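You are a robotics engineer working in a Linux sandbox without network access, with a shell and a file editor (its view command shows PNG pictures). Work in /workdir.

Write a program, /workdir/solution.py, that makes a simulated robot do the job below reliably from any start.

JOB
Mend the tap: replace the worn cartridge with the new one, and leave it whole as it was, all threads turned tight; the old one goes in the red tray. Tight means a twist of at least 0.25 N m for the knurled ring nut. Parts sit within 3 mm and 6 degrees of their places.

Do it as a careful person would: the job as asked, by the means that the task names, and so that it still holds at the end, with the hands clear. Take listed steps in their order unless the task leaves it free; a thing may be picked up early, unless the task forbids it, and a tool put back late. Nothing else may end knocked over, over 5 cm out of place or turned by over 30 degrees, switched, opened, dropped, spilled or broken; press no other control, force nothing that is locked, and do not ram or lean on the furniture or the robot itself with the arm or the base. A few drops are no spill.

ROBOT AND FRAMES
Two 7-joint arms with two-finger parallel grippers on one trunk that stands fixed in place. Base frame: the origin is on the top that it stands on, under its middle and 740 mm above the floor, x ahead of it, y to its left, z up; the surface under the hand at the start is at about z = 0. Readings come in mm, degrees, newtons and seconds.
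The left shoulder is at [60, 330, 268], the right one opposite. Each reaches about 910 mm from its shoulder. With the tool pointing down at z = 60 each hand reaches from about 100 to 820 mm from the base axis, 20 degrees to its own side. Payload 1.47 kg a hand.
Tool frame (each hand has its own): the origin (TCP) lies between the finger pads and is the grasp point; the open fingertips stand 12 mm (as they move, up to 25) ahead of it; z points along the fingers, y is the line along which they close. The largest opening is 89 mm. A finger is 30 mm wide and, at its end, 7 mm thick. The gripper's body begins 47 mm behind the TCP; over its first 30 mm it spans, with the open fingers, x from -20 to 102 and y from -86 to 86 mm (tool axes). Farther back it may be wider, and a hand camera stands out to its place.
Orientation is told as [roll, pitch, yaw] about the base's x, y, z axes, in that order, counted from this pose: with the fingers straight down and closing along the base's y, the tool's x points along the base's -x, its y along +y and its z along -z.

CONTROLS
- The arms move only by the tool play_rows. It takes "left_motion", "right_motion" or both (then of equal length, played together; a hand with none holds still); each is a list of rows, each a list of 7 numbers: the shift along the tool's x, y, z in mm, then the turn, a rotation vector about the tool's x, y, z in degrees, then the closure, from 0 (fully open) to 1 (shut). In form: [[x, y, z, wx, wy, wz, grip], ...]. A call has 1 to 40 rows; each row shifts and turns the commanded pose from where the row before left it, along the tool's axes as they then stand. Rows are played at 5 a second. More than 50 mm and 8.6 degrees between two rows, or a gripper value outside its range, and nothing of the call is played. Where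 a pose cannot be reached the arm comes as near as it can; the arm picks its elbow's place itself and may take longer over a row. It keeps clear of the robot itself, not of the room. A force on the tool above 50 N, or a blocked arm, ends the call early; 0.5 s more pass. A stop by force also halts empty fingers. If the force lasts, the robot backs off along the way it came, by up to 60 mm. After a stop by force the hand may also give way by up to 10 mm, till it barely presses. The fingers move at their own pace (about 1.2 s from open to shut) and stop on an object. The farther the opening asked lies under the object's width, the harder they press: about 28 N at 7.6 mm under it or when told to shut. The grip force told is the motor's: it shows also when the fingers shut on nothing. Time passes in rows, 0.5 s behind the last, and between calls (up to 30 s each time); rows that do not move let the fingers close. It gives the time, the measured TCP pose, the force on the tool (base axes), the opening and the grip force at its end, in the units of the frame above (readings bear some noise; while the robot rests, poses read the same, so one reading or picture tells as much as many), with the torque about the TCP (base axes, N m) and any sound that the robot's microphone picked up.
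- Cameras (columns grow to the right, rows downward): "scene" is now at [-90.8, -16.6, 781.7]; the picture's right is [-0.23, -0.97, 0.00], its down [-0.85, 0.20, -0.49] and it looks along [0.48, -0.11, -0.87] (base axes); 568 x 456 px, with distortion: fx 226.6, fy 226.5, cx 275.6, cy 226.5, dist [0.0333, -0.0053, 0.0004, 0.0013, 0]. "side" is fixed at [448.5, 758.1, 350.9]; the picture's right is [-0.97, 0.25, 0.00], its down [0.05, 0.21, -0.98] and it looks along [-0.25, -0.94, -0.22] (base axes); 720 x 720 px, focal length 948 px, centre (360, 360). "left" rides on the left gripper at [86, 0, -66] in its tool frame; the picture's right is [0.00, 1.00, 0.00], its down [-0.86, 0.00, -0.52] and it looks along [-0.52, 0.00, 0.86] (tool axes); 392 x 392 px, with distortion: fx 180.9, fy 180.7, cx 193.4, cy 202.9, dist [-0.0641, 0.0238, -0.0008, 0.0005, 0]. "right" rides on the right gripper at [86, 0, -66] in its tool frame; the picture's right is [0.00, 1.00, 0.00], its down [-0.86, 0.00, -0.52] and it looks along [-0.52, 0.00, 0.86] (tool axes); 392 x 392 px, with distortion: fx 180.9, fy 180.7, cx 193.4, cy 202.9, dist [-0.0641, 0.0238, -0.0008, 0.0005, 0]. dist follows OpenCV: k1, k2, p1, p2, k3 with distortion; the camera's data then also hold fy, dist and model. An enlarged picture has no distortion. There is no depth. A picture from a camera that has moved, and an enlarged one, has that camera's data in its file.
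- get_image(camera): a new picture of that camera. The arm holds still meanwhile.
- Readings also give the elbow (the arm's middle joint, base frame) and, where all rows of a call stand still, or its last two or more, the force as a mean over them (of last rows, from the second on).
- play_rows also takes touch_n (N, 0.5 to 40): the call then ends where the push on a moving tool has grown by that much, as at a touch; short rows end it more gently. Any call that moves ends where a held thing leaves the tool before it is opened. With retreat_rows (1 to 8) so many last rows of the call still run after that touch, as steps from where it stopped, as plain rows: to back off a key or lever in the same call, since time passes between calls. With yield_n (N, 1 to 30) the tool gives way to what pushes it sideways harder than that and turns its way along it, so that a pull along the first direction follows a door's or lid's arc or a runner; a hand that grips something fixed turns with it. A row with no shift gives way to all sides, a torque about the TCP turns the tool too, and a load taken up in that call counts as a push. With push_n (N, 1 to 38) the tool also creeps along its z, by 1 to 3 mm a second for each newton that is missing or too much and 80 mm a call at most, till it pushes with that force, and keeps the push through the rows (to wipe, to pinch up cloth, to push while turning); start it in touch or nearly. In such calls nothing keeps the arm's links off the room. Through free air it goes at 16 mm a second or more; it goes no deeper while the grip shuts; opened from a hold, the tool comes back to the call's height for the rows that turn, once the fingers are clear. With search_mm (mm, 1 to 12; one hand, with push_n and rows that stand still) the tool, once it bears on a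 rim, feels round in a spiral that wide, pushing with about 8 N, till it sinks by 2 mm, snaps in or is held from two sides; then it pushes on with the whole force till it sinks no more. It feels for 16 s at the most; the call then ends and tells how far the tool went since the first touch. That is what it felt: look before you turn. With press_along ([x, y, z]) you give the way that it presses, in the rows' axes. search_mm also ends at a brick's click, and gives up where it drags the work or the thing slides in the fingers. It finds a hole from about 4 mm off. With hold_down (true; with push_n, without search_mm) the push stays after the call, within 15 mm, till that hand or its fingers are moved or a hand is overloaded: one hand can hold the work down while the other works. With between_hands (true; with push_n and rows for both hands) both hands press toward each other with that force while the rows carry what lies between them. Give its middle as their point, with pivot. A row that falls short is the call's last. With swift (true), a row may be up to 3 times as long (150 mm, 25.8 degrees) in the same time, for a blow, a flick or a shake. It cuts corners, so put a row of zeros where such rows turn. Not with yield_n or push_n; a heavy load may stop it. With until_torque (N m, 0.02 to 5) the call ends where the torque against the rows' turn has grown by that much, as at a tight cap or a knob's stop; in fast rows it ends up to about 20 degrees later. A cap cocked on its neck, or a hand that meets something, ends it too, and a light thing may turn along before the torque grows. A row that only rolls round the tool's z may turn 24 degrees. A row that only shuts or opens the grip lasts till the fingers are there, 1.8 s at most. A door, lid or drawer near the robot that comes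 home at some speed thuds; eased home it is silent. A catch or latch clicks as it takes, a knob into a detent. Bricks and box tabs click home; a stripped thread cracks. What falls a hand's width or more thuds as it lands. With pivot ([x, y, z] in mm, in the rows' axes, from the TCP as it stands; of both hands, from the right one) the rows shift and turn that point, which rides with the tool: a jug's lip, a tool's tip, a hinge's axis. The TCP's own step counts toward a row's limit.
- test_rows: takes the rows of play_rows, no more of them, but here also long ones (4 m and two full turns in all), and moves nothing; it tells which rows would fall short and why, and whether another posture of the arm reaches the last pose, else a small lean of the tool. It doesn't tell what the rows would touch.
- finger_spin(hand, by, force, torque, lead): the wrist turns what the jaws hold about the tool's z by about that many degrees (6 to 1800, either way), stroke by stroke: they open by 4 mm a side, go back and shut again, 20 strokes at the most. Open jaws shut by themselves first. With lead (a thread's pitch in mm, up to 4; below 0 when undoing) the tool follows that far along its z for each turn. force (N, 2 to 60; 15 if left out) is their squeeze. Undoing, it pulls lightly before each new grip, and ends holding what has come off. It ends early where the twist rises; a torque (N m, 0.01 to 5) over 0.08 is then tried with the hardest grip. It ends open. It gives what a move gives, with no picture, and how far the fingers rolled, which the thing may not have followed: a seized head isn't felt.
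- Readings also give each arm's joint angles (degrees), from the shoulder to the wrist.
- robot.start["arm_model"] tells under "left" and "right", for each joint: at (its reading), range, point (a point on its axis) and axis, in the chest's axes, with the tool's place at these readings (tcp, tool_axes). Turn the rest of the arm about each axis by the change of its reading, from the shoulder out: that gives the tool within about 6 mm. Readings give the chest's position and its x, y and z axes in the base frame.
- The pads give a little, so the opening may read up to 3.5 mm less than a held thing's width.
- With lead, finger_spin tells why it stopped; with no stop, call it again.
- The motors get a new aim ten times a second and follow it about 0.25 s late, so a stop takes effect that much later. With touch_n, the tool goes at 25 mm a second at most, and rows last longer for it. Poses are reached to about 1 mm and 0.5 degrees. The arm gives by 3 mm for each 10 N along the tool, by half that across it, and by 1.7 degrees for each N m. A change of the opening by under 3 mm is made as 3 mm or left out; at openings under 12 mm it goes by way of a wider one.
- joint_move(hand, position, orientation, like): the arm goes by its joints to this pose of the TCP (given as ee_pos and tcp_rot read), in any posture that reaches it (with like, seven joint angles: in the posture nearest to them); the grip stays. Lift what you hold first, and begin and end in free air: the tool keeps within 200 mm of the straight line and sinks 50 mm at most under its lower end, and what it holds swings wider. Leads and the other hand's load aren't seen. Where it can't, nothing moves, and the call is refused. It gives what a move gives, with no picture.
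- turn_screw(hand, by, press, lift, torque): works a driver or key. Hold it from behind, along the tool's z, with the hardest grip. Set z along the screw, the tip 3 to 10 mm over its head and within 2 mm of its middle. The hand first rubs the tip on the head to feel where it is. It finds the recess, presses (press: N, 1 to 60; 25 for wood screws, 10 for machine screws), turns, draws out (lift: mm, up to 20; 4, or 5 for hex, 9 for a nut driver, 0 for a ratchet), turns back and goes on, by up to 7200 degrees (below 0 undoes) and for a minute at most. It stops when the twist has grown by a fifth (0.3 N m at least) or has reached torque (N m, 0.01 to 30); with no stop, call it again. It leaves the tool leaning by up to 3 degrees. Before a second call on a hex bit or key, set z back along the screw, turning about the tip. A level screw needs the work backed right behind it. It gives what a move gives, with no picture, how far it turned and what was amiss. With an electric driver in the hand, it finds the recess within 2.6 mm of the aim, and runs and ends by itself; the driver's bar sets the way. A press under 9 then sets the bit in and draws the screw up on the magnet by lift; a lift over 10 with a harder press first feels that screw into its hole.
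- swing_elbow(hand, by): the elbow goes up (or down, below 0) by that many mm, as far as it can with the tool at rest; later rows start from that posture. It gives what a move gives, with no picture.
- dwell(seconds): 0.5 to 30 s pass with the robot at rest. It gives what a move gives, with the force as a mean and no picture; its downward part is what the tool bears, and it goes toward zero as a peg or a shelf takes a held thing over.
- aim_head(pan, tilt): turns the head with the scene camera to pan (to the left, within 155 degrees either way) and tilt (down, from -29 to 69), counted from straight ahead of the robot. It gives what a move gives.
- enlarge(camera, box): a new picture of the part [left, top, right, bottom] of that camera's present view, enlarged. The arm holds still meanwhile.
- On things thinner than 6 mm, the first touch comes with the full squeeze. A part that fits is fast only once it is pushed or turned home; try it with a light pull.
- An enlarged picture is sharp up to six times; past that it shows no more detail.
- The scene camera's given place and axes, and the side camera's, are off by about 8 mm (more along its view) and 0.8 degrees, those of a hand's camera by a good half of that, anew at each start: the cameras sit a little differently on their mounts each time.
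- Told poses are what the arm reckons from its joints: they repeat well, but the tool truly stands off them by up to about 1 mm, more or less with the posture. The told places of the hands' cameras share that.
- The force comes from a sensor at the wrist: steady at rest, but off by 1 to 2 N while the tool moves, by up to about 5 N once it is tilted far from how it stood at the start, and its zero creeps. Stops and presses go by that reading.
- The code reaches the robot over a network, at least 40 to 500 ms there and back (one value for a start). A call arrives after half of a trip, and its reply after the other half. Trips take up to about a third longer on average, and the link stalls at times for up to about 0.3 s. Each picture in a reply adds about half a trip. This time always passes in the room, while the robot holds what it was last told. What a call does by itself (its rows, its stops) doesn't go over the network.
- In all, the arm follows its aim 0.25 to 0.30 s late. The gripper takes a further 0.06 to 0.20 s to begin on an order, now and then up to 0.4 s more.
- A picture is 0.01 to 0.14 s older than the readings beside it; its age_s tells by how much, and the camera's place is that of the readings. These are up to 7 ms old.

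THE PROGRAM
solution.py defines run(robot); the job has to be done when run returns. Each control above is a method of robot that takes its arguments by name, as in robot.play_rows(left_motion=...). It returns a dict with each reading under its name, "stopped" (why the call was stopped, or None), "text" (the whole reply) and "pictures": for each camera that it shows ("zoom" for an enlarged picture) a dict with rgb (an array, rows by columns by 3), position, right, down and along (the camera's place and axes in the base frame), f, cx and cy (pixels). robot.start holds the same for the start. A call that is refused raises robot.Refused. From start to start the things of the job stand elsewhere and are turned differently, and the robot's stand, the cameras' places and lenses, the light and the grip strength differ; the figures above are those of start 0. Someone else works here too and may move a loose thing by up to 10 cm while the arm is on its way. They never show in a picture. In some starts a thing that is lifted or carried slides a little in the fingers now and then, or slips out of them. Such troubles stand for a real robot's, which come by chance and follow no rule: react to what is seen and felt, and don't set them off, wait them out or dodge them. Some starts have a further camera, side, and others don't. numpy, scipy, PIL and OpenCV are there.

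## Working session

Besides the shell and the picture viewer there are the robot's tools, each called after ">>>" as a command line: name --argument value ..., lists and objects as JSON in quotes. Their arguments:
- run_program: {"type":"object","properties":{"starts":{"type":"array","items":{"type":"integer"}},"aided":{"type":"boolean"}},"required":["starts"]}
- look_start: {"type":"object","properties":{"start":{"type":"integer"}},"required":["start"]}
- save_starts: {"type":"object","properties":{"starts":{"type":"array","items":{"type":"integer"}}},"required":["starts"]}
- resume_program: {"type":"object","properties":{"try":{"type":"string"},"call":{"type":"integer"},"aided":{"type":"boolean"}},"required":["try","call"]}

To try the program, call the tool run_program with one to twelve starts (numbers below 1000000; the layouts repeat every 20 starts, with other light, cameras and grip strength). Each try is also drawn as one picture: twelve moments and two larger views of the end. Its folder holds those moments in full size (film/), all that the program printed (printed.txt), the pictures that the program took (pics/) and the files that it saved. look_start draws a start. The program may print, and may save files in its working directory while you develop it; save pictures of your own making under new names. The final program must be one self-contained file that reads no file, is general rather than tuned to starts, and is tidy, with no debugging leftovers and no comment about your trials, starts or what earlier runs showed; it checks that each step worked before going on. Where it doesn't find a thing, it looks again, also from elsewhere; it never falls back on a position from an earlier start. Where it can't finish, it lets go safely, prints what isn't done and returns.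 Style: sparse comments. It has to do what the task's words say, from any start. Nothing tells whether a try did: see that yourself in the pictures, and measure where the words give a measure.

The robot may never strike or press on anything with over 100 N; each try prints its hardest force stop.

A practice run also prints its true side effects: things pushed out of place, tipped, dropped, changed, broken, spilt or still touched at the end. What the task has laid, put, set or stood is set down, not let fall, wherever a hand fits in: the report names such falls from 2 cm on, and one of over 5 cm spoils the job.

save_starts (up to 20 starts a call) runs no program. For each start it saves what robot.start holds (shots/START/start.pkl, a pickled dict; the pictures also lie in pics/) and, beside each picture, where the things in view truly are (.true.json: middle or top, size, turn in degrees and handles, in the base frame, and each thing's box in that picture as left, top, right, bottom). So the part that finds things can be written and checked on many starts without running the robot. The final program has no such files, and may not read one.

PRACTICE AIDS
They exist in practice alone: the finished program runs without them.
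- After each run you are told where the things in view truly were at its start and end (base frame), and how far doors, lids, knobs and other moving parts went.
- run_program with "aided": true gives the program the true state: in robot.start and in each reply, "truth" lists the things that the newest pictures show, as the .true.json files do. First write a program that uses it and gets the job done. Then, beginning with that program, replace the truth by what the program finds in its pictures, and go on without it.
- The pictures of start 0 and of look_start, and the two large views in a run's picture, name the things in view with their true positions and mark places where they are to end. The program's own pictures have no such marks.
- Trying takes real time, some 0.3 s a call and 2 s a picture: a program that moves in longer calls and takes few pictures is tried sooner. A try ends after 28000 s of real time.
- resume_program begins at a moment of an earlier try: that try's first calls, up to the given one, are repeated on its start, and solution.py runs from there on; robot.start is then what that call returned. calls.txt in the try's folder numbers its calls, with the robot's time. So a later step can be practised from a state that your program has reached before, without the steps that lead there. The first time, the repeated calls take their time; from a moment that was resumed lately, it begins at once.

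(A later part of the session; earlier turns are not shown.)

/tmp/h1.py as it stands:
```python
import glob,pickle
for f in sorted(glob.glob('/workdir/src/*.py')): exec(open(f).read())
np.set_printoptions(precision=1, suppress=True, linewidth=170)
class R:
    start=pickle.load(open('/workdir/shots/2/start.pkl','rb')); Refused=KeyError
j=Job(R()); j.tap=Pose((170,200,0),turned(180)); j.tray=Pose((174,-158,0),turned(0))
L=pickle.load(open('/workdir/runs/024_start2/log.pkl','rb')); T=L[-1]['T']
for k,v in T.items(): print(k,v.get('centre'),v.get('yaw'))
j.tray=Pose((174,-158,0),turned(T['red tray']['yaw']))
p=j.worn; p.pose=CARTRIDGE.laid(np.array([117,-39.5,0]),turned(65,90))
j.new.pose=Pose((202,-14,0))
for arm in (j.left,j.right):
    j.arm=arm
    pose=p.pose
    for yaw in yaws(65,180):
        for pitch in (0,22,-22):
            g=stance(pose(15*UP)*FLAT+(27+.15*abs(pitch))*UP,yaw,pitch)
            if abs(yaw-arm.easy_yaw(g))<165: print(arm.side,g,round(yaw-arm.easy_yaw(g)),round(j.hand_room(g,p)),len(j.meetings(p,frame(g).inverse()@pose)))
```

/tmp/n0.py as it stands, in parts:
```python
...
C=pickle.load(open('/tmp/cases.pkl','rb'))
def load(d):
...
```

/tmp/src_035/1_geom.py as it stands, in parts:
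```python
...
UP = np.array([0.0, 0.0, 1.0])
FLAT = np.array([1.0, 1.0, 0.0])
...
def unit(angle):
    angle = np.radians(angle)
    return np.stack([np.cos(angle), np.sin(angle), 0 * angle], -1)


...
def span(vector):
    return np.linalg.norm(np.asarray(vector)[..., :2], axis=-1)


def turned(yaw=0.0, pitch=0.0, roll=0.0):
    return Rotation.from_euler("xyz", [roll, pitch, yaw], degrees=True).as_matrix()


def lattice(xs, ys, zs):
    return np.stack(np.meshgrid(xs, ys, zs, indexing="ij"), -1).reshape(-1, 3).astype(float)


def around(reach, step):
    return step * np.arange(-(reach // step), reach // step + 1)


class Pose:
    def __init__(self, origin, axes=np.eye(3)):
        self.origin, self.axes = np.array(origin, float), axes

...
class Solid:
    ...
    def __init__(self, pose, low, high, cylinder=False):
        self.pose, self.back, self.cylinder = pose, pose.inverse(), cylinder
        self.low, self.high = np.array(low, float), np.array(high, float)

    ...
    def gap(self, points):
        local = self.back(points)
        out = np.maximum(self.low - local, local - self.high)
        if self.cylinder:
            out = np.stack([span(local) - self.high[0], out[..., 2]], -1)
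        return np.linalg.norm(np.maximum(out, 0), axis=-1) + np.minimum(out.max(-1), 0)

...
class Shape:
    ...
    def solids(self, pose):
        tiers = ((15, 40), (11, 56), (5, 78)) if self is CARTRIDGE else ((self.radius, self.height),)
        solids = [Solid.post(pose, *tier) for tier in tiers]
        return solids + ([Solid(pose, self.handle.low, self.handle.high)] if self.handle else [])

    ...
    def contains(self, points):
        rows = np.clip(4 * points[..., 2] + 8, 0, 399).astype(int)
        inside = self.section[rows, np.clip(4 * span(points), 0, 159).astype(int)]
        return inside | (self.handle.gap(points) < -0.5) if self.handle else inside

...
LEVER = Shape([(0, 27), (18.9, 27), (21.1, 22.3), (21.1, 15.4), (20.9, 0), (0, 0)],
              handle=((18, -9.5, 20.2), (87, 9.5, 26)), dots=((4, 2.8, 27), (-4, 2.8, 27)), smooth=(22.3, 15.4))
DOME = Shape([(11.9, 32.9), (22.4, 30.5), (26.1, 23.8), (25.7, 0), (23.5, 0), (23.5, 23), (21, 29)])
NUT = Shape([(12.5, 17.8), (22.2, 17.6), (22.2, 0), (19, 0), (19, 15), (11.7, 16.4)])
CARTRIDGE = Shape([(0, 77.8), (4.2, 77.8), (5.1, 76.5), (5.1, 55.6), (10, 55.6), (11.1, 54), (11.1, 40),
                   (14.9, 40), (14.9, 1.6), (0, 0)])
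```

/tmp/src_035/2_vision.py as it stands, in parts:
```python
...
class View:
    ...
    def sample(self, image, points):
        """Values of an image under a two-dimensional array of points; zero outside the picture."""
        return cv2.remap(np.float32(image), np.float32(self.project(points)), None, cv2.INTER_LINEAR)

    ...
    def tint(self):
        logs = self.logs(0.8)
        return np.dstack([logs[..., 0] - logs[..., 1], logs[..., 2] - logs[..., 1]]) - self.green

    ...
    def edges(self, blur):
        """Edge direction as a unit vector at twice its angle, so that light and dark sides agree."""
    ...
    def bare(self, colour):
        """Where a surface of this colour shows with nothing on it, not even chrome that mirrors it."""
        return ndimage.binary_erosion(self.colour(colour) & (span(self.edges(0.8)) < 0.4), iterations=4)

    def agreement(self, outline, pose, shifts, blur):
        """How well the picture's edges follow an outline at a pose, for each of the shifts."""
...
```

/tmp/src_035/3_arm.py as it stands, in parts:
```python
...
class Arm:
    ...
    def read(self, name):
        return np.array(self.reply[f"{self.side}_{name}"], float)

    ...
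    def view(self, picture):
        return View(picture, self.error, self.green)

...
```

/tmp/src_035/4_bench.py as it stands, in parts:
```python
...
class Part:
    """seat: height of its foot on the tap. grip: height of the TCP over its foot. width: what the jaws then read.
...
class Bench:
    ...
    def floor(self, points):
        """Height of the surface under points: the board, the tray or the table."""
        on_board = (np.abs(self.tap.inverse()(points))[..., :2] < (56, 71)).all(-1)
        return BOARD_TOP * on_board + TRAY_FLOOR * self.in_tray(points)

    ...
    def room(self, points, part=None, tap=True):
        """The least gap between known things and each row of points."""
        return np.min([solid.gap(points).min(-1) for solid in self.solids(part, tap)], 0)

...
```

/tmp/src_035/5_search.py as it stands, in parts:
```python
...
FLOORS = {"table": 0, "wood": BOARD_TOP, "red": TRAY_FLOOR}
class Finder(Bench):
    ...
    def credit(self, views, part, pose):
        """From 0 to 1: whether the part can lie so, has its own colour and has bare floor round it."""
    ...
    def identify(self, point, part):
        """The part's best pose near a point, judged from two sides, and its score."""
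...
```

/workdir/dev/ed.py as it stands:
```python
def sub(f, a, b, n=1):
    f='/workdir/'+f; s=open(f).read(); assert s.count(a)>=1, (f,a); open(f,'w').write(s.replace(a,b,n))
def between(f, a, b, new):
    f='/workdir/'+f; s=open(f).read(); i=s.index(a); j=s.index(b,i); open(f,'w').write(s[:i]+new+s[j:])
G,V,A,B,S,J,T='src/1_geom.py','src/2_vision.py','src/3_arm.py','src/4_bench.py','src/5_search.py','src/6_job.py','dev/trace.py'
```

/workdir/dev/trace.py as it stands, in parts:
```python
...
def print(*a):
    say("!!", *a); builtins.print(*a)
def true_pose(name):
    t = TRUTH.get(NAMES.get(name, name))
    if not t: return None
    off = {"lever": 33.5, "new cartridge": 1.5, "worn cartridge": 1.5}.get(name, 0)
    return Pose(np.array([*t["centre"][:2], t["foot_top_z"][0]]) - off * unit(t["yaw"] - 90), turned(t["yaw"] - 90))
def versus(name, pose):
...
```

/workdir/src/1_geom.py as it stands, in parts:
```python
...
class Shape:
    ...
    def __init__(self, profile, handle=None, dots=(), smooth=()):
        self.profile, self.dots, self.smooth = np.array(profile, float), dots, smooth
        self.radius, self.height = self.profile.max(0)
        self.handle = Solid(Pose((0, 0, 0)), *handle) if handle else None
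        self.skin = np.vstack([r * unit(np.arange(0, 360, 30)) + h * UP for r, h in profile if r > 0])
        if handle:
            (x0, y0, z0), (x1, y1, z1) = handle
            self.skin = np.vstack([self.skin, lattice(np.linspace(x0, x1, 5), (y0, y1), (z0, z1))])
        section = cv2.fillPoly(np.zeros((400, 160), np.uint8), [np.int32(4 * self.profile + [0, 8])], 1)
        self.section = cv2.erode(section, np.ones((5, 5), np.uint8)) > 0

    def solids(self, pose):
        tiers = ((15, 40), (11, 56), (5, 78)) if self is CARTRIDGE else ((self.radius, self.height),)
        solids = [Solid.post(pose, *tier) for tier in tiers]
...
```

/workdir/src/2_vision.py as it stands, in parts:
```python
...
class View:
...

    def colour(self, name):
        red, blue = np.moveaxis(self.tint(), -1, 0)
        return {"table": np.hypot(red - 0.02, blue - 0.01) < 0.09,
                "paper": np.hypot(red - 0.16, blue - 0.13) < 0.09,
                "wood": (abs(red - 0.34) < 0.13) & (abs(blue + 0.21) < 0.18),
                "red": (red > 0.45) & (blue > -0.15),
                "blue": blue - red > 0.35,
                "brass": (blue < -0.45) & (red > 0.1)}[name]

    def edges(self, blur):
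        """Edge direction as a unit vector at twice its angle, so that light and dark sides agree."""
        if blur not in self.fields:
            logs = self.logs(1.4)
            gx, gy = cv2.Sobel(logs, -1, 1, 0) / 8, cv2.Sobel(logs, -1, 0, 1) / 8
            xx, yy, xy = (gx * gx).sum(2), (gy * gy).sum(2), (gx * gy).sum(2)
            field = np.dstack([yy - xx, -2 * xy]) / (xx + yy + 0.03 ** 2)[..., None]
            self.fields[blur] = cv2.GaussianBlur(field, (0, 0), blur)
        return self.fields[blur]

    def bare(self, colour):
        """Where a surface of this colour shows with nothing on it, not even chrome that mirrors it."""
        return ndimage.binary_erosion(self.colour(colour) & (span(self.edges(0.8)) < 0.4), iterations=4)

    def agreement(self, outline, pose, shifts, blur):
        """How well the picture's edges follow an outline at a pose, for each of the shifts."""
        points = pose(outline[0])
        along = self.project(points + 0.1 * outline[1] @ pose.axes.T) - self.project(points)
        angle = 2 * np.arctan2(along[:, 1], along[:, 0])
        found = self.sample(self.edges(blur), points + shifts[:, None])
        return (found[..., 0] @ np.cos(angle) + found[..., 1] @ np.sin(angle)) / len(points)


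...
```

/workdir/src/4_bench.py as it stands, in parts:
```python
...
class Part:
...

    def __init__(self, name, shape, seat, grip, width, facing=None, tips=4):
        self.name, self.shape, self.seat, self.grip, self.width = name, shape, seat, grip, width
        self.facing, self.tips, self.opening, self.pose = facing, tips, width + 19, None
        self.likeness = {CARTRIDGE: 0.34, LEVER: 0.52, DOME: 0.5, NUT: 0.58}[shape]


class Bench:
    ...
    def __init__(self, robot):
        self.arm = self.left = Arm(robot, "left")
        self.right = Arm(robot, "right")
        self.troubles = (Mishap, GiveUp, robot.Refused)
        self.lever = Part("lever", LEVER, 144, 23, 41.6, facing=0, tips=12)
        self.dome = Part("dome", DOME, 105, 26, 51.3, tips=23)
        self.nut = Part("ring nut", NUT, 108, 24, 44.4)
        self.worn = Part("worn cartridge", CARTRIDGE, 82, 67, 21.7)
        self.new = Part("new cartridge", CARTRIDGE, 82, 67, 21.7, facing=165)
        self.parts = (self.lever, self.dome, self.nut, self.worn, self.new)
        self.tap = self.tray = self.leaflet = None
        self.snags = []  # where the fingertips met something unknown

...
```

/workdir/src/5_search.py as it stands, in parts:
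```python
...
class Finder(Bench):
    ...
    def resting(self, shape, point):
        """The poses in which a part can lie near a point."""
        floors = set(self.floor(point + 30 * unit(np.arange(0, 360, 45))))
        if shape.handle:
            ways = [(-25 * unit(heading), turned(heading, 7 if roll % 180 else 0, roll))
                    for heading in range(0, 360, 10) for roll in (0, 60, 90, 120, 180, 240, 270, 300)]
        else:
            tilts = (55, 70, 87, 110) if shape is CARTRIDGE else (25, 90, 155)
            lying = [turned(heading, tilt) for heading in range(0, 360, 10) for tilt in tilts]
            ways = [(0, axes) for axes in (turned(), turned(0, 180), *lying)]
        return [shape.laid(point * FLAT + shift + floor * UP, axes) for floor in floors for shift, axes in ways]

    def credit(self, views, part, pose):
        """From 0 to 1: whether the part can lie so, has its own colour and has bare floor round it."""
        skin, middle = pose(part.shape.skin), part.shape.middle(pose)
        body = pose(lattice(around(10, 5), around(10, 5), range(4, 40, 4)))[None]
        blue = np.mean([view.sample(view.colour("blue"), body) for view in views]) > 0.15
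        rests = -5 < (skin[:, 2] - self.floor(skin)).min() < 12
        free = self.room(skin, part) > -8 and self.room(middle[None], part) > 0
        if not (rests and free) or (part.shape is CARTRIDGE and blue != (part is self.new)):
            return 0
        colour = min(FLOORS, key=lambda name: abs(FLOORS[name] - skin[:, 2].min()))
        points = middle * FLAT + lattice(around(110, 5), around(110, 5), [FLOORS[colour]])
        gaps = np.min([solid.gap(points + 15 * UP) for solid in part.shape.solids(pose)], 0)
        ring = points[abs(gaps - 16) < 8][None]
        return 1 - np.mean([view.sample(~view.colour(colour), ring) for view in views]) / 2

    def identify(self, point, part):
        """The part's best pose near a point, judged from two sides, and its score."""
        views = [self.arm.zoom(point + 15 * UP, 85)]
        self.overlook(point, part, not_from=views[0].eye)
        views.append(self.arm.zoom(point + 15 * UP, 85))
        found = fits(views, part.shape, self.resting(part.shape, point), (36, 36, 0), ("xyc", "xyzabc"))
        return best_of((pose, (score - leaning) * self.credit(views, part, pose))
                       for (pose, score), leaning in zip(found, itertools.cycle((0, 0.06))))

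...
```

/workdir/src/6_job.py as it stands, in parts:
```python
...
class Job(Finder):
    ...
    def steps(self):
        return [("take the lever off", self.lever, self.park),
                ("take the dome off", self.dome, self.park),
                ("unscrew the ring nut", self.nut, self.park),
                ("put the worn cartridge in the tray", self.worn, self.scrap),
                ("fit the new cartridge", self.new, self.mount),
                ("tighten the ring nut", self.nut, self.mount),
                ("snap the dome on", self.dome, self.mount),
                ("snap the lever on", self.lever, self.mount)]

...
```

```bash
cd /workdir; cat > /tmp/n8.py <<'E'
exec(open('/tmp/n0.py').read())
H=pickle.load(open('/tmp/hard.pkl','rb'))
R=[(C[k],k,F) for k,F,_ in sorted(pickle.load(open('/tmp/n2_0.pkl','rb'))+pickle.load(open('/tmp/n2_1.pkl','rb')),key=lambda r:r[0])]
R+=[(H[k],1000+k,F) for k,F,_ in pickle.load(open('/tmp/n7.pkl','rb'))]
TRUE={361,18,64,5,7,238,20,6,72,71,226}
rows=[]
for d,k,F in R:
    views,part,t=load(d)
    for p in j.parts:
        o=dict(d['others']).get(p.name)
        if o and o['tilt']<5 and p is not part:
            off={"lever": 33.5, "new cartridge": 1.5, "worn cartridge": 1.5}.get(p.name, 0)
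            p.pose=Pose(np.array([*o['centre'][:2],o['foot_top_z'][0]])-off*unit(o['yaw']-90),turned(o['yaw']-90))
    for v in views:
        v.colour=functools.lru_cache(None)(v.colour); v.bare=functools.lru_cache(None)(v.bare)
    grid=lattice(around(90,3),around(27,3),range(0,80,3)); grid=grid[part.shape.contains(grid)]
    cands=[]
    for (o,a,s),l in zip(F,itertools.cycle((0,0.06))):
        pose=Pose(o,a); cr=j.credit(views,part,pose)
        if cr==0: continue
        skin, middle = pose(part.shape.skin), part.shape.middle(pose)
        colour = min(FLOORS, key=lambda name: abs(FLOORS[name] - skin[:, 2].min()))
        points = middle * FLAT + lattice(around(110, 5), around(110, 5), [FLOORS[colour]])
        gaps = np.min([solid.gap(points + 15 * UP) for solid in part.shape.solids(pose)], 0)
        ring = points[abs(gaps - 16) < 8]
        fl=j.floor(ring); ring2=(ring*FLAT+fl[:,None]*UP)[None]
        f=dict(s=s,l=l,own=2*(1-cr))
        f['any']=np.mean([v.sample(~(v.colour('table')|v.colour('wood')|v.colour('red')),ring[None]) for v in views])
        f['map']=np.mean([1-sum(v.sample(v.colour(c),ring2)*(fl==h) for c,h in FLOORS.items()) for v in views])
        inner=pose(grid)[None]
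        for c in ('table','wood','red','blue','brass'): f[c]=np.mean([v.sample(v.colour(c),inner) for v in views])
        f['bare']=np.mean([v.sample(v.bare('table')|v.bare('wood')|v.bare('red'),inner) for v in views])
        ok=None
        if t:
            mid=pose((33.5,0,13.5)) if part is j.lever else middle
            ok=bool(span(mid-t['centre'])<6 and abs(pose.tilt-t['tilt'])<12)
        elif k in TRUE: ok='?'
        f['ok']=ok; f['tilt']=round(pose.tilt); cands.append(f)
    rows.append((d['name'],k,t and t['tilt'],cands))
pickle.dump(rows,open('/tmp/n8.pkl','wb'))
E
time python3 /tmp/n8.py
cat > /tmp/n9.py <<'E'
import pickle,numpy as np
rows=pickle.load(open('/tmp/n8.pkl','rb'))
def show(fn,feat=False):
  for name in sorted({r[0] for r in rows}):
    B=[(k,t,max(c,key=lambda f:fn(name,f))) for n,k,t,c in rows if n==name and c]
    B=[(k,t,f,round(float(fn(name,f)),2)) for k,t,f in B]
    print('==',name)
    T=sorted((b for b in B if b[2]['ok']),key=lambda b:b[3]); W=sorted((b for b in B if b[2]['ok'] is False),key=lambda b:-b[3]); F=sorted((b for b in B if b[2]['ok'] is None),key=lambda b:-b[3])
    print('  ok   ',' '.join(f"{b[3]}/{b[1]}" for b in T[:14]))
    print('  bad  ',' '.join(f"[{b[0]}]{b[3]}/{b[1]}->{b[2]['tilt']}" for b in W))
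    print('  false',' '.join(f"[{b[0]}]{b[3]}" for b in F[:10]))
    if feat:
      for lab,X in (('T',T[:9]),('F',F[:7])):
        for b in X: print('     ',lab,b[0],' '.join(f"{a}={b[2][a]:.2f}" for a in 's own any map table wood red blue brass bare'.split()))
if __name__=='__main__': show(lambda n,f:(f['s']-f['l'])*(1-f['own']/2),True)
E
python3 /tmp/n9.py
```

```text
== dome
  ok    0.57/90 0.59/90 0.59/90 0.63/0 0.63/0 0.64/None 0.64/0 0.65/0 0.65/0 0.65/None 0.65/0 0.65/0 0.66/180 0.66/None
  bad   
  false [253]0.39 [339]0.39 [35]0.37 [58]0.37 [254]0.37 [357]0.37 [257]0.31 [265]0.31 [344]0.29 [255]0.28
      T 354 s=0.64 own=0.23 any=0.14 map=0.23 table=0.17 wood=0.02 red=0.11 blue=0.03 brass=0.00 bare=0.00
      T 353 s=0.69 own=0.29 any=0.20 map=0.34 table=0.18 wood=0.00 red=0.10 blue=0.04 brass=0.00 bare=0.01
      T 355 s=0.68 own=0.27 any=0.18 map=0.27 table=0.20 wood=0.02 red=0.12 blue=0.01 brass=0.00 bare=0.01
      T 59 s=0.66 own=0.10 any=0.10 map=0.10 table=0.40 wood=0.00 red=0.00 blue=0.00 brass=0.00 bare=0.01
      T 327 s=0.63 own=0.02 any=0.02 map=0.02 table=0.35 wood=0.00 red=0.01 blue=0.00 brass=0.00 bare=0.01
      T 5 s=0.73 own=0.24 any=0.24 map=0.24 table=0.40 wood=0.00 red=0.00 blue=0.00 brass=0.00 bare=0.00
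      T 269 s=0.65 own=0.04 any=0.04 map=0.04 table=0.43 wood=0.00 red=0.00 blue=0.03 brass=0.00 bare=0.01
      T 14 s=0.66 own=0.05 any=0.05 map=0.05 table=0.26 wood=0.00 red=0.00 blue=0.00 brass=0.00 bare=0.00
      T 19 s=0.66 own=0.01 any=0.01 map=0.01 table=0.40 wood=0.01 red=0.01 blue=0.00 brass=0.00 bare=0.00
      F 253 s=0.49 own=0.40 any=0.02 map=0.13 table=0.00 wood=0.95 red=0.00 blue=0.00 brass=0.00 bare=0.39
      F 339 s=0.56 own=0.44 any=0.03 map=0.11 table=0.00 wood=0.99 red=0.00 blue=0.00 brass=0.00 bare=0.48
      F 35 s=0.54 own=0.44 any=0.44 map=0.54 table=0.70 wood=0.00 red=0.00 blue=0.00 brass=0.00 bare=0.04
      F 58 s=0.44 own=0.30 any=0.20 map=0.21 table=0.34 wood=0.01 red=0.00 blue=0.00 brass=0.00 bare=0.08
      F 254 s=0.55 own=0.49 any=0.02 map=0.03 table=0.00 wood=1.00 red=0.00 blue=0.00 brass=0.00 bare=0.48
      F 357 s=0.58 own=0.57 any=0.57 map=0.60 table=0.00 wood=0.00 red=0.00 blue=0.00 brass=0.00 bare=0.00
      F 257 s=0.38 own=0.36 any=0.05 map=0.12 table=0.00 wood=0.99 red=0.00 blue=0.00 brass=0.00 bare=0.37
== lever
  ok    0.39/90 0.4/90 0.51/90 0.54/90 0.54/90 0.56/64 0.56/90 0.57/90 0.58/90 0.59/90 0.59/0 0.6/0 0.6/90 0.61/90
  bad   [1001]0.36/139->22 [73]0.34/90->180 [1000]0.34/139->60 [1005]0.28/90->0 [1002]0.26/139->169
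  false [192]0.44 [169]0.43 [98]0.42 [177]0.42 [168]0.39 [313]0.39 [23]0.38 [50]0.38 [52]0.38 [120]0.38
      T 1003 s=0.50 own=0.45 any=0.04 map=0.18 table=0.04 wood=0.04 red=0.00 blue=0.00 brass=0.00 bare=0.00
      T 1004 s=0.59 own=0.50 any=0.10 map=0.08 table=0.07 wood=0.05 red=0.00 blue=0.00 brass=0.00 bare=0.00
      T 335 s=0.52 own=0.03 any=0.03 map=0.24 table=0.10 wood=0.00 red=0.00 blue=0.00 brass=0.00 bare=0.00
      T 76 s=0.55 own=0.03 any=0.03 map=0.09 table=0.19 wood=0.00 red=0.00 blue=0.00 brass=0.00 bare=0.00
      T 77 s=0.56 own=0.06 any=0.06 map=0.06 table=0.22 wood=0.00 red=0.00 blue=0.00 brass=0.00 bare=0.01
      T 39 s=0.67 own=0.16 any=0.06 map=0.34 table=0.22 wood=0.01 red=0.29 blue=0.00 brass=0.00 bare=0.04
      T 287 s=0.65 own=0.27 any=0.22 map=0.31 table=0.21 wood=0.00 red=0.00 blue=0.00 brass=0.00 bare=0.00
      T 359 s=0.58 own=0.03 any=0.03 map=0.08 table=0.16 wood=0.00 red=0.00 blue=0.00 brass=0.00 bare=0.00
      T 123 s=0.60 own=0.07 any=0.07 map=0.07 table=0.19 wood=0.00 red=0.00 blue=0.00 brass=0.00 bare=0.00
      F 192 s=0.45 own=0.05 any=0.05 map=0.19 table=0.31 wood=0.00 red=0.00 blue=0.00 brass=0.00 bare=0.00
      F 169 s=0.51 own=0.32 any=0.02 map=0.12 table=0.72 wood=0.21 red=0.00 blue=0.00 brass=0.00 bare=0.40
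      F 98 s=0.56 own=0.31 any=0.31 map=0.45 table=0.80 wood=0.03 red=0.00 blue=0.00 brass=0.00 bare=0.60
      F 177 s=0.62 own=0.51 any=0.02 map=0.03 table=0.01 wood=0.98 red=0.00 blue=0.00 brass=0.00 bare=0.22
      F 168 s=0.51 own=0.48 any=0.02 map=0.16 table=0.05 wood=0.83 red=0.00 blue=0.00 brass=0.00 bare=0.50
      F 313 s=0.53 own=0.51 any=0.01 map=0.14 table=0.04 wood=0.91 red=0.00 blue=0.00 brass=0.00 bare=0.49
      F 23 s=0.52 own=0.55 any=0.16 map=0.21 table=0.64 wood=0.19 red=0.00 blue=0.01 brass=0.03 bare=0.37
== new cartridge
  ok    0.39/90 0.41/73 0.41/82 0.41/82 0.43/90 0.46/90 0.5/90 0.54/90 0.54/None 0.54/90 0.57/90 0.57/90 0.59/0 0.6/0
  bad   [1011]0.2/90->70
  false 
      T 306 s=0.51 own=0.46 any=0.13 map=0.18 table=0.00 wood=0.00 red=0.00 blue=0.75 brass=0.05 bare=0.00
      T 159 s=0.52 own=0.45 any=0.22 map=0.22 table=0.00 wood=0.01 red=0.06 blue=0.71 brass=0.04 bare=0.00
      T 310 s=0.50 own=0.36 any=0.10 map=0.20 table=0.00 wood=0.00 red=0.00 blue=0.76 brass=0.05 bare=0.00
      T 311 s=0.56 own=0.36 any=0.14 map=0.09 table=0.00 wood=0.00 red=0.00 blue=0.78 brass=0.05 bare=0.00
      T 1009 s=0.48 own=0.21 any=0.04 map=0.30 table=0.00 wood=0.02 red=0.00 blue=0.74 brass=0.05 bare=0.00
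      T 1010 s=0.54 own=0.32 any=0.05 map=0.27 table=0.00 wood=0.01 red=0.01 blue=0.76 brass=0.06 bare=0.00
      T 312 s=0.53 own=0.10 any=0.10 map=0.10 table=0.00 wood=0.00 red=0.00 blue=0.79 brass=0.05 bare=0.00
      T 17 s=0.61 own=0.02 any=0.02 map=0.03 table=0.00 wood=0.00 red=0.00 blue=0.77 brass=0.05 bare=0.00
      T 226 s=0.64 own=0.12 any=0.12 map=0.16 table=0.00 wood=0.00 red=0.00 blue=0.69 brass=0.07 bare=0.00
== ring nut
  ok    0.45/90 0.45/90 0.57/90 0.58/122 0.58/122 0.59/180 0.64/122 0.74/None 0.75/6 0.76/None 0.78/None 0.79/0 0.8/0 0.8/0
  bad   
  false [271]0.48 [143]0.42 [144]0.42 [66]0.38 [240]0.37 [67]0.35 [68]0.35 [295]0.35 [141]0.34 [242]0.33
      T 1012 s=0.65 own=0.61 any=0.18 map=0.26 table=0.00 wood=0.03 red=0.12 blue=0.00 brass=0.78 bare=0.00
      T 1013 s=0.64 own=0.60 any=0.09 map=0.19 table=0.00 wood=0.04 red=0.09 blue=0.00 brass=0.84 bare=0.00
      T 1014 s=0.75 own=0.47 any=0.13 map=0.23 table=0.00 wood=0.01 red=0.00 blue=0.00 brass=0.98 bare=0.00
      T 1007 s=0.76 own=0.33 any=0.06 map=0.30 table=0.00 wood=0.01 red=0.00 blue=0.00 brass=0.96 bare=0.00
      T 1008 s=0.74 own=0.31 any=0.05 map=0.30 table=0.00 wood=0.00 red=0.00 blue=0.00 brass=0.99 bare=0.00
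      T 166 s=0.77 own=0.48 any=0.19 map=0.24 table=0.00 wood=0.18 red=0.00 blue=0.00 brass=0.79 bare=0.00
      T 1006 s=0.81 own=0.30 any=0.07 map=0.25 table=0.00 wood=0.00 red=0.00 blue=0.00 brass=0.99 bare=0.00
      T 71 s=0.81 own=0.18 any=0.17 map=0.18 table=0.00 wood=0.00 red=0.00 blue=0.00 brass=0.94 bare=0.00
      T 55 s=0.89 own=0.31 any=0.01 map=0.01 table=0.00 wood=0.00 red=0.00 blue=0.00 brass=0.94 bare=0.00
      F 271 s=0.68 own=0.46 any=0.06 map=0.10 table=0.00 wood=1.00 red=0.00 blue=0.00 brass=0.00 bare=0.37
      F 143 s=0.72 own=0.73 any=0.22 map=0.24 table=0.20 wood=0.00 red=0.00 blue=0.00 brass=0.00 bare=0.00
      F 144 s=0.54 own=0.46 any=0.01 map=0.17 table=0.01 wood=0.96 red=0.00 blue=0.00 brass=0.00 bare=0.25
      F 66 s=0.53 own=0.56 any=0.03 map=0.07 table=0.04 wood=0.87 red=0.00 blue=0.00 brass=0.00 bare=0.39
      F 240 s=0.56 own=0.54 any=0.04 map=0.16 table=0.00 wood=0.00 red=1.00 blue=0.00 brass=0.00 bare=0.48
      F 67 s=0.52 own=0.46 any=0.02 map=0.35 table=0.82 wood=0.00 red=0.07 blue=0.00 brass=0.00 bare=0.74
      F 68 s=0.52 own=0.47 any=0.01 map=0.34 table=0.81 wood=0.00 red=0.10 blue=0.00 brass=0.00 bare=0.73
== worn cartridge
  ok    0.35/71 0.36/71 0.37/71 0.45/90
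  bad   [362]0.21/71->110
  false 
      T 364 s=0.44 own=0.43 any=0.08 map=0.31 table=0.00 wood=0.88 red=0.01 blue=0.00 brass=0.05 bare=0.02
      T 366 s=0.52 own=0.44 any=0.10 map=0.44 table=0.00 wood=0.86 red=0.03 blue=0.00 brass=0.06 bare=0.04
      T 367 s=0.56 own=0.52 any=0.07 map=0.34 table=0.00 wood=0.89 red=0.00 blue=0.00 brass=0.08 bare=0.02
      T 61 s=0.51 own=0.01 any=0.00 map=0.02 table=0.00 wood=0.90 red=0.00 blue=0.00 brass=0.05 bare=0.01
real	0m28.033s
user	0m27.387s
sys	0m0.739s
```

```bash
cd /workdir; cat > /tmp/n10.py <<'E'
exec(open('/tmp/n9.py').read().split("if __name__")[0])
def own(n,f): return {'ring nut':f['brass'],'new cartridge':f['blue'],'worn cartridge':f['wood']}.get(n,1-sum(f[c] for c in ('table','wood','red','blue','brass')))
show(lambda n,f:(f['s']-f['l'])*(1-f['any']/2)*np.clip(own(n,f)/0.45,0,1)*max(0,1-2*f['bare']),True)
print()
show(lambda n,f:(f['s']-f['l'])*(1-f['any']/2)*np.clip(own(n,f)/0.45,0,1))
print()
show(lambda n,f:(f['s']-f['l'])*(1-f['any']/2)*(own(n,f)>0.35)*(f['bare']<0.12))
E
python3 /tmp/n10.py | grep -v "^      T"
```

```text
== dome
  ok    0.6/90 0.61/90 0.61/90 0.62/0 0.62/0 0.63/0 0.64/None 0.64/0 0.64/0 0.64/0 0.65/180 0.65/0 0.65/0 0.66/None
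  bad   
  false [357]0.37 [58]0.33 [35]0.3 [258]0.22 [265]0.19 [254]0.02 [255]0.02 [234]0.01 [253]0.01 [257]0.01
      F 357 s=0.58 own=0.57 any=0.57 map=0.60 table=0.00 wood=0.00 red=0.00 blue=0.00 brass=0.00 bare=0.00
      F 58 s=0.44 own=0.30 any=0.20 map=0.21 table=0.34 wood=0.01 red=0.00 blue=0.00 brass=0.00 bare=0.08
      F 35 s=0.53 own=0.70 any=0.70 map=0.70 table=0.51 wood=0.00 red=0.00 blue=0.00 brass=0.00 bare=0.01
      F 258 s=0.32 own=0.30 any=0.30 map=0.42 table=0.40 wood=0.00 red=0.00 blue=0.00 brass=0.00 bare=0.10
      F 265 s=0.33 own=0.15 any=0.15 map=0.28 table=0.69 wood=0.00 red=0.00 blue=0.00 brass=0.00 bare=0.05
      F 254 s=0.38 own=0.42 any=0.02 map=0.06 table=0.01 wood=0.93 red=0.00 blue=0.00 brass=0.00 bare=0.33
      F 255 s=0.34 own=0.45 any=0.04 map=0.06 table=0.02 wood=0.93 red=0.00 blue=0.00 brass=0.00 bare=0.20
== lever
  ok    0.48/90 0.5/90 0.51/90 0.53/90 0.54/64 0.54/90 0.57/90 0.58/90 0.58/90 0.59/90 0.59/0 0.6/90 0.6/0 0.6/90
  bad   [1001]0.4/139->22 [73]0.33/90->180 [1002]0.33/139->169 [1000]0.31/139->180 [1005]0.31/90->0
  false [192]0.44 [193]0.33 [114]0.31 [46]0.3 [116]0.29 [74]0.24 [111]0.24 [201]0.24 [284]0.23 [115]0.2
      F 192 s=0.45 own=0.05 any=0.05 map=0.19 table=0.31 wood=0.00 red=0.00 blue=0.00 brass=0.00 bare=0.00
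      F 193 s=0.43 own=0.45 any=0.45 map=0.52 table=0.11 wood=0.00 red=0.00 blue=0.00 brass=0.00 bare=0.00
      F 114 s=0.42 own=0.50 any=0.50 map=0.53 table=0.19 wood=0.00 red=0.00 blue=0.00 brass=0.00 bare=0.00
      F 46 s=0.37 own=0.27 any=0.04 map=0.28 table=0.23 wood=0.00 red=0.04 blue=0.02 brass=0.00 bare=0.08
      F 116 s=0.36 own=0.42 any=0.42 map=0.50 table=0.08 wood=0.00 red=0.00 blue=0.00 brass=0.00 bare=0.00
      F 74 s=0.33 own=0.04 any=0.04 map=0.20 table=0.43 wood=0.00 red=0.00 blue=0.00 brass=0.00 bare=0.14
      F 111 s=0.42 own=0.91 any=0.37 map=0.47 table=0.43 wood=0.00 red=0.00 blue=0.00 brass=0.00 bare=0.09
== new cartridge
  ok    0.41/0 0.43/0 0.43/0 0.44/0 0.45/0 0.45/0 0.46/82 0.47/73 0.47/0 0.47/82 0.47/90 0.48/0 0.48/90 0.5/90
  bad   [1011]0.23/90->70
  false 
== ring nut
  ok    0.59/90 0.61/90 0.67/122 0.68/122 0.7/180 0.7/90 0.73/122 0.74/None 0.76/None 0.78/None 0.79/0 0.81/None 0.81/180 0.81/0
  bad   
  false [293]0.04 [66]0.0 [67]0.0 [68]0.0 [69]0.0 [125]0.0 [127]0.0 [128]0.0 [132]0.0 [141]0.0
      F 293 s=0.21 own=0.52 any=0.28 map=0.48 table=0.40 wood=0.08 red=0.08 blue=0.04 brass=0.13 bare=0.09
      F 66 s=0.53 own=0.56 any=0.03 map=0.07 table=0.04 wood=0.87 red=0.00 blue=0.00 brass=0.00 bare=0.39
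      F 67 s=0.39 own=0.60 any=0.04 map=0.22 table=0.49 wood=0.00 red=0.45 blue=0.00 brass=0.00 bare=0.36
      F 68 s=0.43 own=0.45 any=0.00 map=0.28 table=0.73 wood=0.00 red=0.21 blue=0.00 brass=0.00 bare=0.62
      F 69 s=0.38 own=0.52 any=0.02 map=0.21 table=0.40 wood=0.02 red=0.50 blue=0.00 brass=0.00 bare=0.21
      F 125 s=0.40 own=0.62 any=0.03 map=0.00 table=0.03 wood=0.89 red=0.00 blue=0.00 brass=0.00 bare=0.39
      F 127 s=0.43 own=0.55 any=0.03 map=0.09 table=0.00 wood=1.00 red=0.00 blue=0.00 brass=0.00 bare=0.62
== worn cartridge
  ok    0.4/71 0.41/71 0.44/90 0.46/71
  bad   [362]0.25/71->110
  false 

== dome
  ok    0.6/90 0.62/90 0.62/90 0.63/0 0.63/0 0.64/None 0.64/0 0.65/0 0.65/0 0.65/0 0.65/0 0.66/180 0.66/None 0.66/0
  bad   
  false [58]0.39 [357]0.37 [35]0.3 [258]0.28 [265]0.22 [253]0.06 [254]0.05 [339]0.05 [255]0.04 [257]0.03
== lever
  ok    0.49/90 0.5/90 0.51/90 0.54/90 0.54/90 0.57/90 0.58/90 0.58/90 0.59/64 0.59/90 0.59/0 0.6/0 0.6/90 0.61/90
  bad   [1001]0.4/139->22 [73]0.34/90->180 [1000]0.34/139->180 [1002]0.34/139->169 [1005]0.32/90->0
  false [192]0.44 [46]0.36 [193]0.33 [74]0.32 [114]0.31 [284]0.3 [111]0.29 [116]0.29 [122]0.25 [201]0.25
== new cartridge
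  ok    0.41/0 0.43/0 0.43/0 0.44/0 0.45/0 0.45/0 0.46/82 0.47/73 0.47/0 0.47/82 0.47/90 0.48/0 0.48/90 0.5/90
  bad   [1011]0.24/90->70
  false 
== ring nut
  ok    0.59/90 0.61/90 0.67/122 0.68/122 0.7/180 0.7/90 0.73/122 0.74/None 0.76/None 0.78/None 0.79/0 0.81/None 0.81/180 0.81/0
  bad   
  false [293]0.05 [66]0.0 [67]0.0 [68]0.0 [69]0.0 [125]0.0 [127]0.0 [128]0.0 [132]0.0 [141]0.0
== worn cartridge
  ok    0.42/71 0.43/71 0.45/90 0.48/71
  bad   [362]0.26/71->110
  false 

== dome
  ok    0.6/90 0.62/90 0.62/90 0.63/0 0.63/0 0.64/None 0.64/0 0.65/0 0.65/0 0.65/0 0.65/0 0.66/180 0.66/None 0.66/0
  bad   
  false [58]0.39 [357]0.37 [35]0.3 [258]0.28 [265]0.21 [234]0.0 [253]0.0 [254]0.0 [255]0.0 [257]0.0
== lever
  ok    0.49/90 0.5/90 0.51/90 0.54/90 0.54/90 0.57/90 0.58/90 0.58/90 0.59/64 0.59/90 0.59/0 0.6/0 0.6/90 0.61/90
  bad   [1001]0.4/139->22 [73]0.34/90->180 [1000]0.34/139->180 [1002]0.34/139->169 [1005]0.32/90->0
  false [192]0.44 [46]0.36 [193]0.33 [114]0.31 [111]0.29 [116]0.29 [284]0.26 [74]0.25 [201]0.25 [115]0.24
== new cartridge
  ok    0.0/0 0.0/0 0.0/0 0.0/0 0.0/0 0.0/0 0.0/0 0.46/82 0.47/73 0.47/82 0.47/90 0.48/90 0.5/90 0.53/90
  bad   [1011]0.24/90->70
  false 
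== ring nut
  ok    0.59/90 0.61/90 0.67/122 0.68/122 0.7/180 0.7/90 0.73/122 0.74/None 0.76/None 0.78/None 0.79/0 0.81/None 0.81/180 0.81/0
  bad   
  false [66]0.0 [67]0.0 [68]0.0 [69]0.0 [125]0.0 [127]0.0 [128]0.0 [132]0.0 [141]0.0 [143]0.0
== worn cartridge
  ok    0.42/71 0.43/71 0.45/90 0.48/71
  bad   [362]0.26/71->110
  false 
```

```bash
cd /workdir; python3 - <<'E'
exec(open('/workdir/dev/ed.py').read())
between(V,'    def colour(self, name):','    def edges(','''    def colour(self, *names):
        """Where any of the named colours shows. Chrome is what has none of the others."""
        red, blue = np.moveaxis(self.tint(), -1, 0)
        colours = {"table": np.hypot(red - 0.02, blue - 0.01) < 0.09,
                   "wood": (abs(red - 0.34) < 0.13) & (abs(blue + 0.21) < 0.18),
                   "red": (red > 0.45) & (blue > -0.15),
                   "blue": blue - red > 0.35,
                   "brass": (blue < -0.45) & (red > 0.1)}
        colours.update(chrome=~np.any([*colours.values()], 0), paper=np.hypot(red - 0.16, blue - 0.13) < 0.09)
        return np.any([colours[name] for name in names], 0)

''')
between(V,'    def bare(self, colour):','    def agreement(','''    def bare(self, *colours):
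        """Where a surface of such a colour shows with nothing on it, not even chrome that mirrors it."""
        return ndimage.binary_erosion(self.colour(*colours) & (span(self.edges(0.8)) < 0.4), iterations=4)

''')
sub(S,'(25, 90, 155)','(25, 55, 90, 125, 155)')
between(S,'    def credit(','    def identify(','''    def credit(self, views, part, pose):
        """From 0 to 1: whether the part can lie so, has its own colours and has floor round it."""
        def share(points, image):
            return np.mean([view.sample(image(view), points[None]) for view in views])

        skin, middle, body = pose(part.shape.skin), part.shape.middle(pose), pose(part.shape.body)
        rests = -5 < (skin[:, 2] - self.floor(skin)).min() < 12
        if not (rests and self.room(skin, part) > -8 and self.room(middle[None], part) > 0):
            return 0
        if part.shape is CARTRIDGE and (share(body, lambda view: view.colour("blue")) > 0.12) != (part is self.new):
            return 0
        points = middle * FLAT + lattice(around(110, 5), around(110, 5), [self.floor(middle)])
        gaps = np.min([solid.gap(points + 15 * UP) for solid in part.shape.solids(pose)], 0)
        alone = share(points[abs(gaps - 16) < 8], lambda view: view.colour(*FLOORS))
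        own = share(body, lambda view: view.colour(*part.colours))
        empty = share(body, lambda view: view.bare(*FLOORS))
        return (1 + alone) / 2 * min(1, own / 0.45) * max(0, 1 - 2 * empty)

''')
sub(G,'''        self.section = cv2.erode(section, np.ones((5, 5), np.uint8)) > 0
''','''        self.section = cv2.erode(section, np.ones((5, 5), np.uint8)) > 0
        grid = lattice(around(90, 3), around(27, 3), range(0, 80, 3))
        self.body = grid[self.contains(grid)]
''')
sub(B,'''    def __init__(self, name, shape, seat, grip, width, facing=None, tips=4):
        self.name, self.shape, self.seat, self.grip, self.width = name, shape, seat, grip, width
        self.facing, self.tips, self.opening, self.pose = facing, tips, width + 19, None
        self.likeness = {CARTRIDGE: 0.34, LEVER: 0.52, DOME: 0.5, NUT: 0.58}[shape]
''','''    def __init__(self, name, shape, colours, seat, grip, width, facing=None, tips=4):
        self.name, self.shape, self.colours = name, shape, colours
        self.seat, self.grip, self.width, self.facing, self.tips = seat, grip, width, facing, tips
        self.opening, self.likeness, self.pose = width + 19, 0.38 if shape is CARTRIDGE else 0.48, None
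''')
between(B,'        self.lever = Part(','        self.parts = ','''        self.lever = Part("lever", LEVER, ["chrome"], 144, 23, 41.6, facing=0, tips=12)
        self.dome = Part("dome", DOME, ["chrome"], 105, 26, 51.3, tips=23)
        self.nut = Part("ring nut", NUT, ["brass"], 108, 24, 44.4)
        self.worn = Part("worn cartridge", CARTRIDGE, ["wood", "brass"], 82, 67, 21.7)
        self.new = Part("new cartridge", CARTRIDGE, ["blue", "brass"], 82, 67, 21.7, facing=165)
''')
E
sed -i "s/v.colour=functools.lru_cache(None)(v.colour)/v.colour=functools.lru_cache(None)(v.colour); v.bare=functools.lru_cache(None)(v.bare)/" /tmp/n3.py
sed -i "s#^R=sorted(\(.*\)\$#H=pickle.load(open('/tmp/hard.pkl','rb')); n0=len(C); C=C+H; R=sorted(\1+[(n0+k,F,t) for k,F,t in pickle.load(open('/tmp/n7.pkl','rb'))]#" /tmp/n3.py; sed -n 2p /tmp/n3.py; time python3 /tmp/n3.py
```

```text
H=pickle.load(open('/tmp/hard.pkl','rb')); n0=len(C); C=C+H; R=sorted(pickle.load(open('/tmp/n2_0.pkl','rb'))+pickle.load(open('/tmp/n2_1.pkl','rb')),key=lambda r:r[0])+[(n0+k,F,t) for k,F,t in pickle.load(open('/tmp/n7.pkl','rb'))]
mean time 9.138736981971592
== dome
 true ok : 0.59/90 0.6/90 0.61/90 0.62/0 0.62/0 0.63/0 0.64/0 0.64/0 0.64/0 0.65/180 0.65/0 0.65/0 0.66/0 0.66/0 0.67/180 0.67/0 0.67/180 0.67/0 0.68/0 0.72/0 0.72/180
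 true bad: 
 false 17 : [361]0.73->180 [64]0.67->180 [18]0.66->180 [5]0.64->180 [357]0.36->77 [58]0.33->90 [35]0.3->94 [258]0.22->90 [265]0.18->155 [254]0.02->90 [255]0.02->90 [234]0.01->0
== lever
 true ok : 0.44/90 0.46/90 0.49/64 0.5/90 0.52/90 0.52/0 0.52/0 0.53/90 0.56/90 0.57/180 0.57/90 0.58/90 0.59/90 0.59/90 0.6/90 0.61/90 0.61/180 0.62/180 0.63/0 0.63/0 0.64/90 0.65/0 0.65/90 0.65/5 0.66/0 0.67/0 0.69/0 0.71/0
 true bad: [391]0.4/139->22 [73]0.32/90->180 [392]0.31/139->169 [395]0.29/90->0 [390]0.28/139->180
 false 53 : [192]0.41->90 [193]0.32->120 [114]0.31->90 [46]0.28->0 [116]0.27->90 [111]0.23->107 [284]0.23->180 [74]0.22->90 [201]0.2->105 [115]0.19->90 [122]0.15->180 [23]0.04->60
== new cartridge
 true ok : 0.44/82 0.44/90 0.46/82 0.47/73 0.48/90 0.5/90 0.53/90 0.53/90 0.54/90 0.57/90 0.57/90 0.59/0 0.6/0 0.62/0 0.62/0 0.62/90 0.63/0 0.64/0 0.64/0 0.64/0
 true bad: [401]0.23/90->70
 false 1 : [226]0.53->91
== ring nut
 true ok : 0.59/90 0.61/90 0.66/122 0.68/122 0.7/180 0.7/90 0.73/122 0.79/0 0.81/180 0.81/0 0.83/180 0.88/6 0.88/0 0.9/0 0.9/0 0.9/0 0.91/0 0.91/0 0.91/0 0.91/0 0.92/0 0.92/0 0.92/0 0.93/0
 true bad: 
 false 29 : [7]0.86->0 [238]0.85->0 [20]0.81->180 [6]0.78->180 [72]0.76->180 [71]0.74->180 [293]0.04->90 [66]0.0->90 [67]0.0->90 [68]0.0->90 [69]0.0->90 [125]0.0->90
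== worn cartridge
 true ok : 0.37/71 0.41/71 0.44/90 0.44/71
 true bad: [362]0.25/71->110
 false 0 : 
real	0m15.147s
user	0m14.773s
sys	0m0.517s
```

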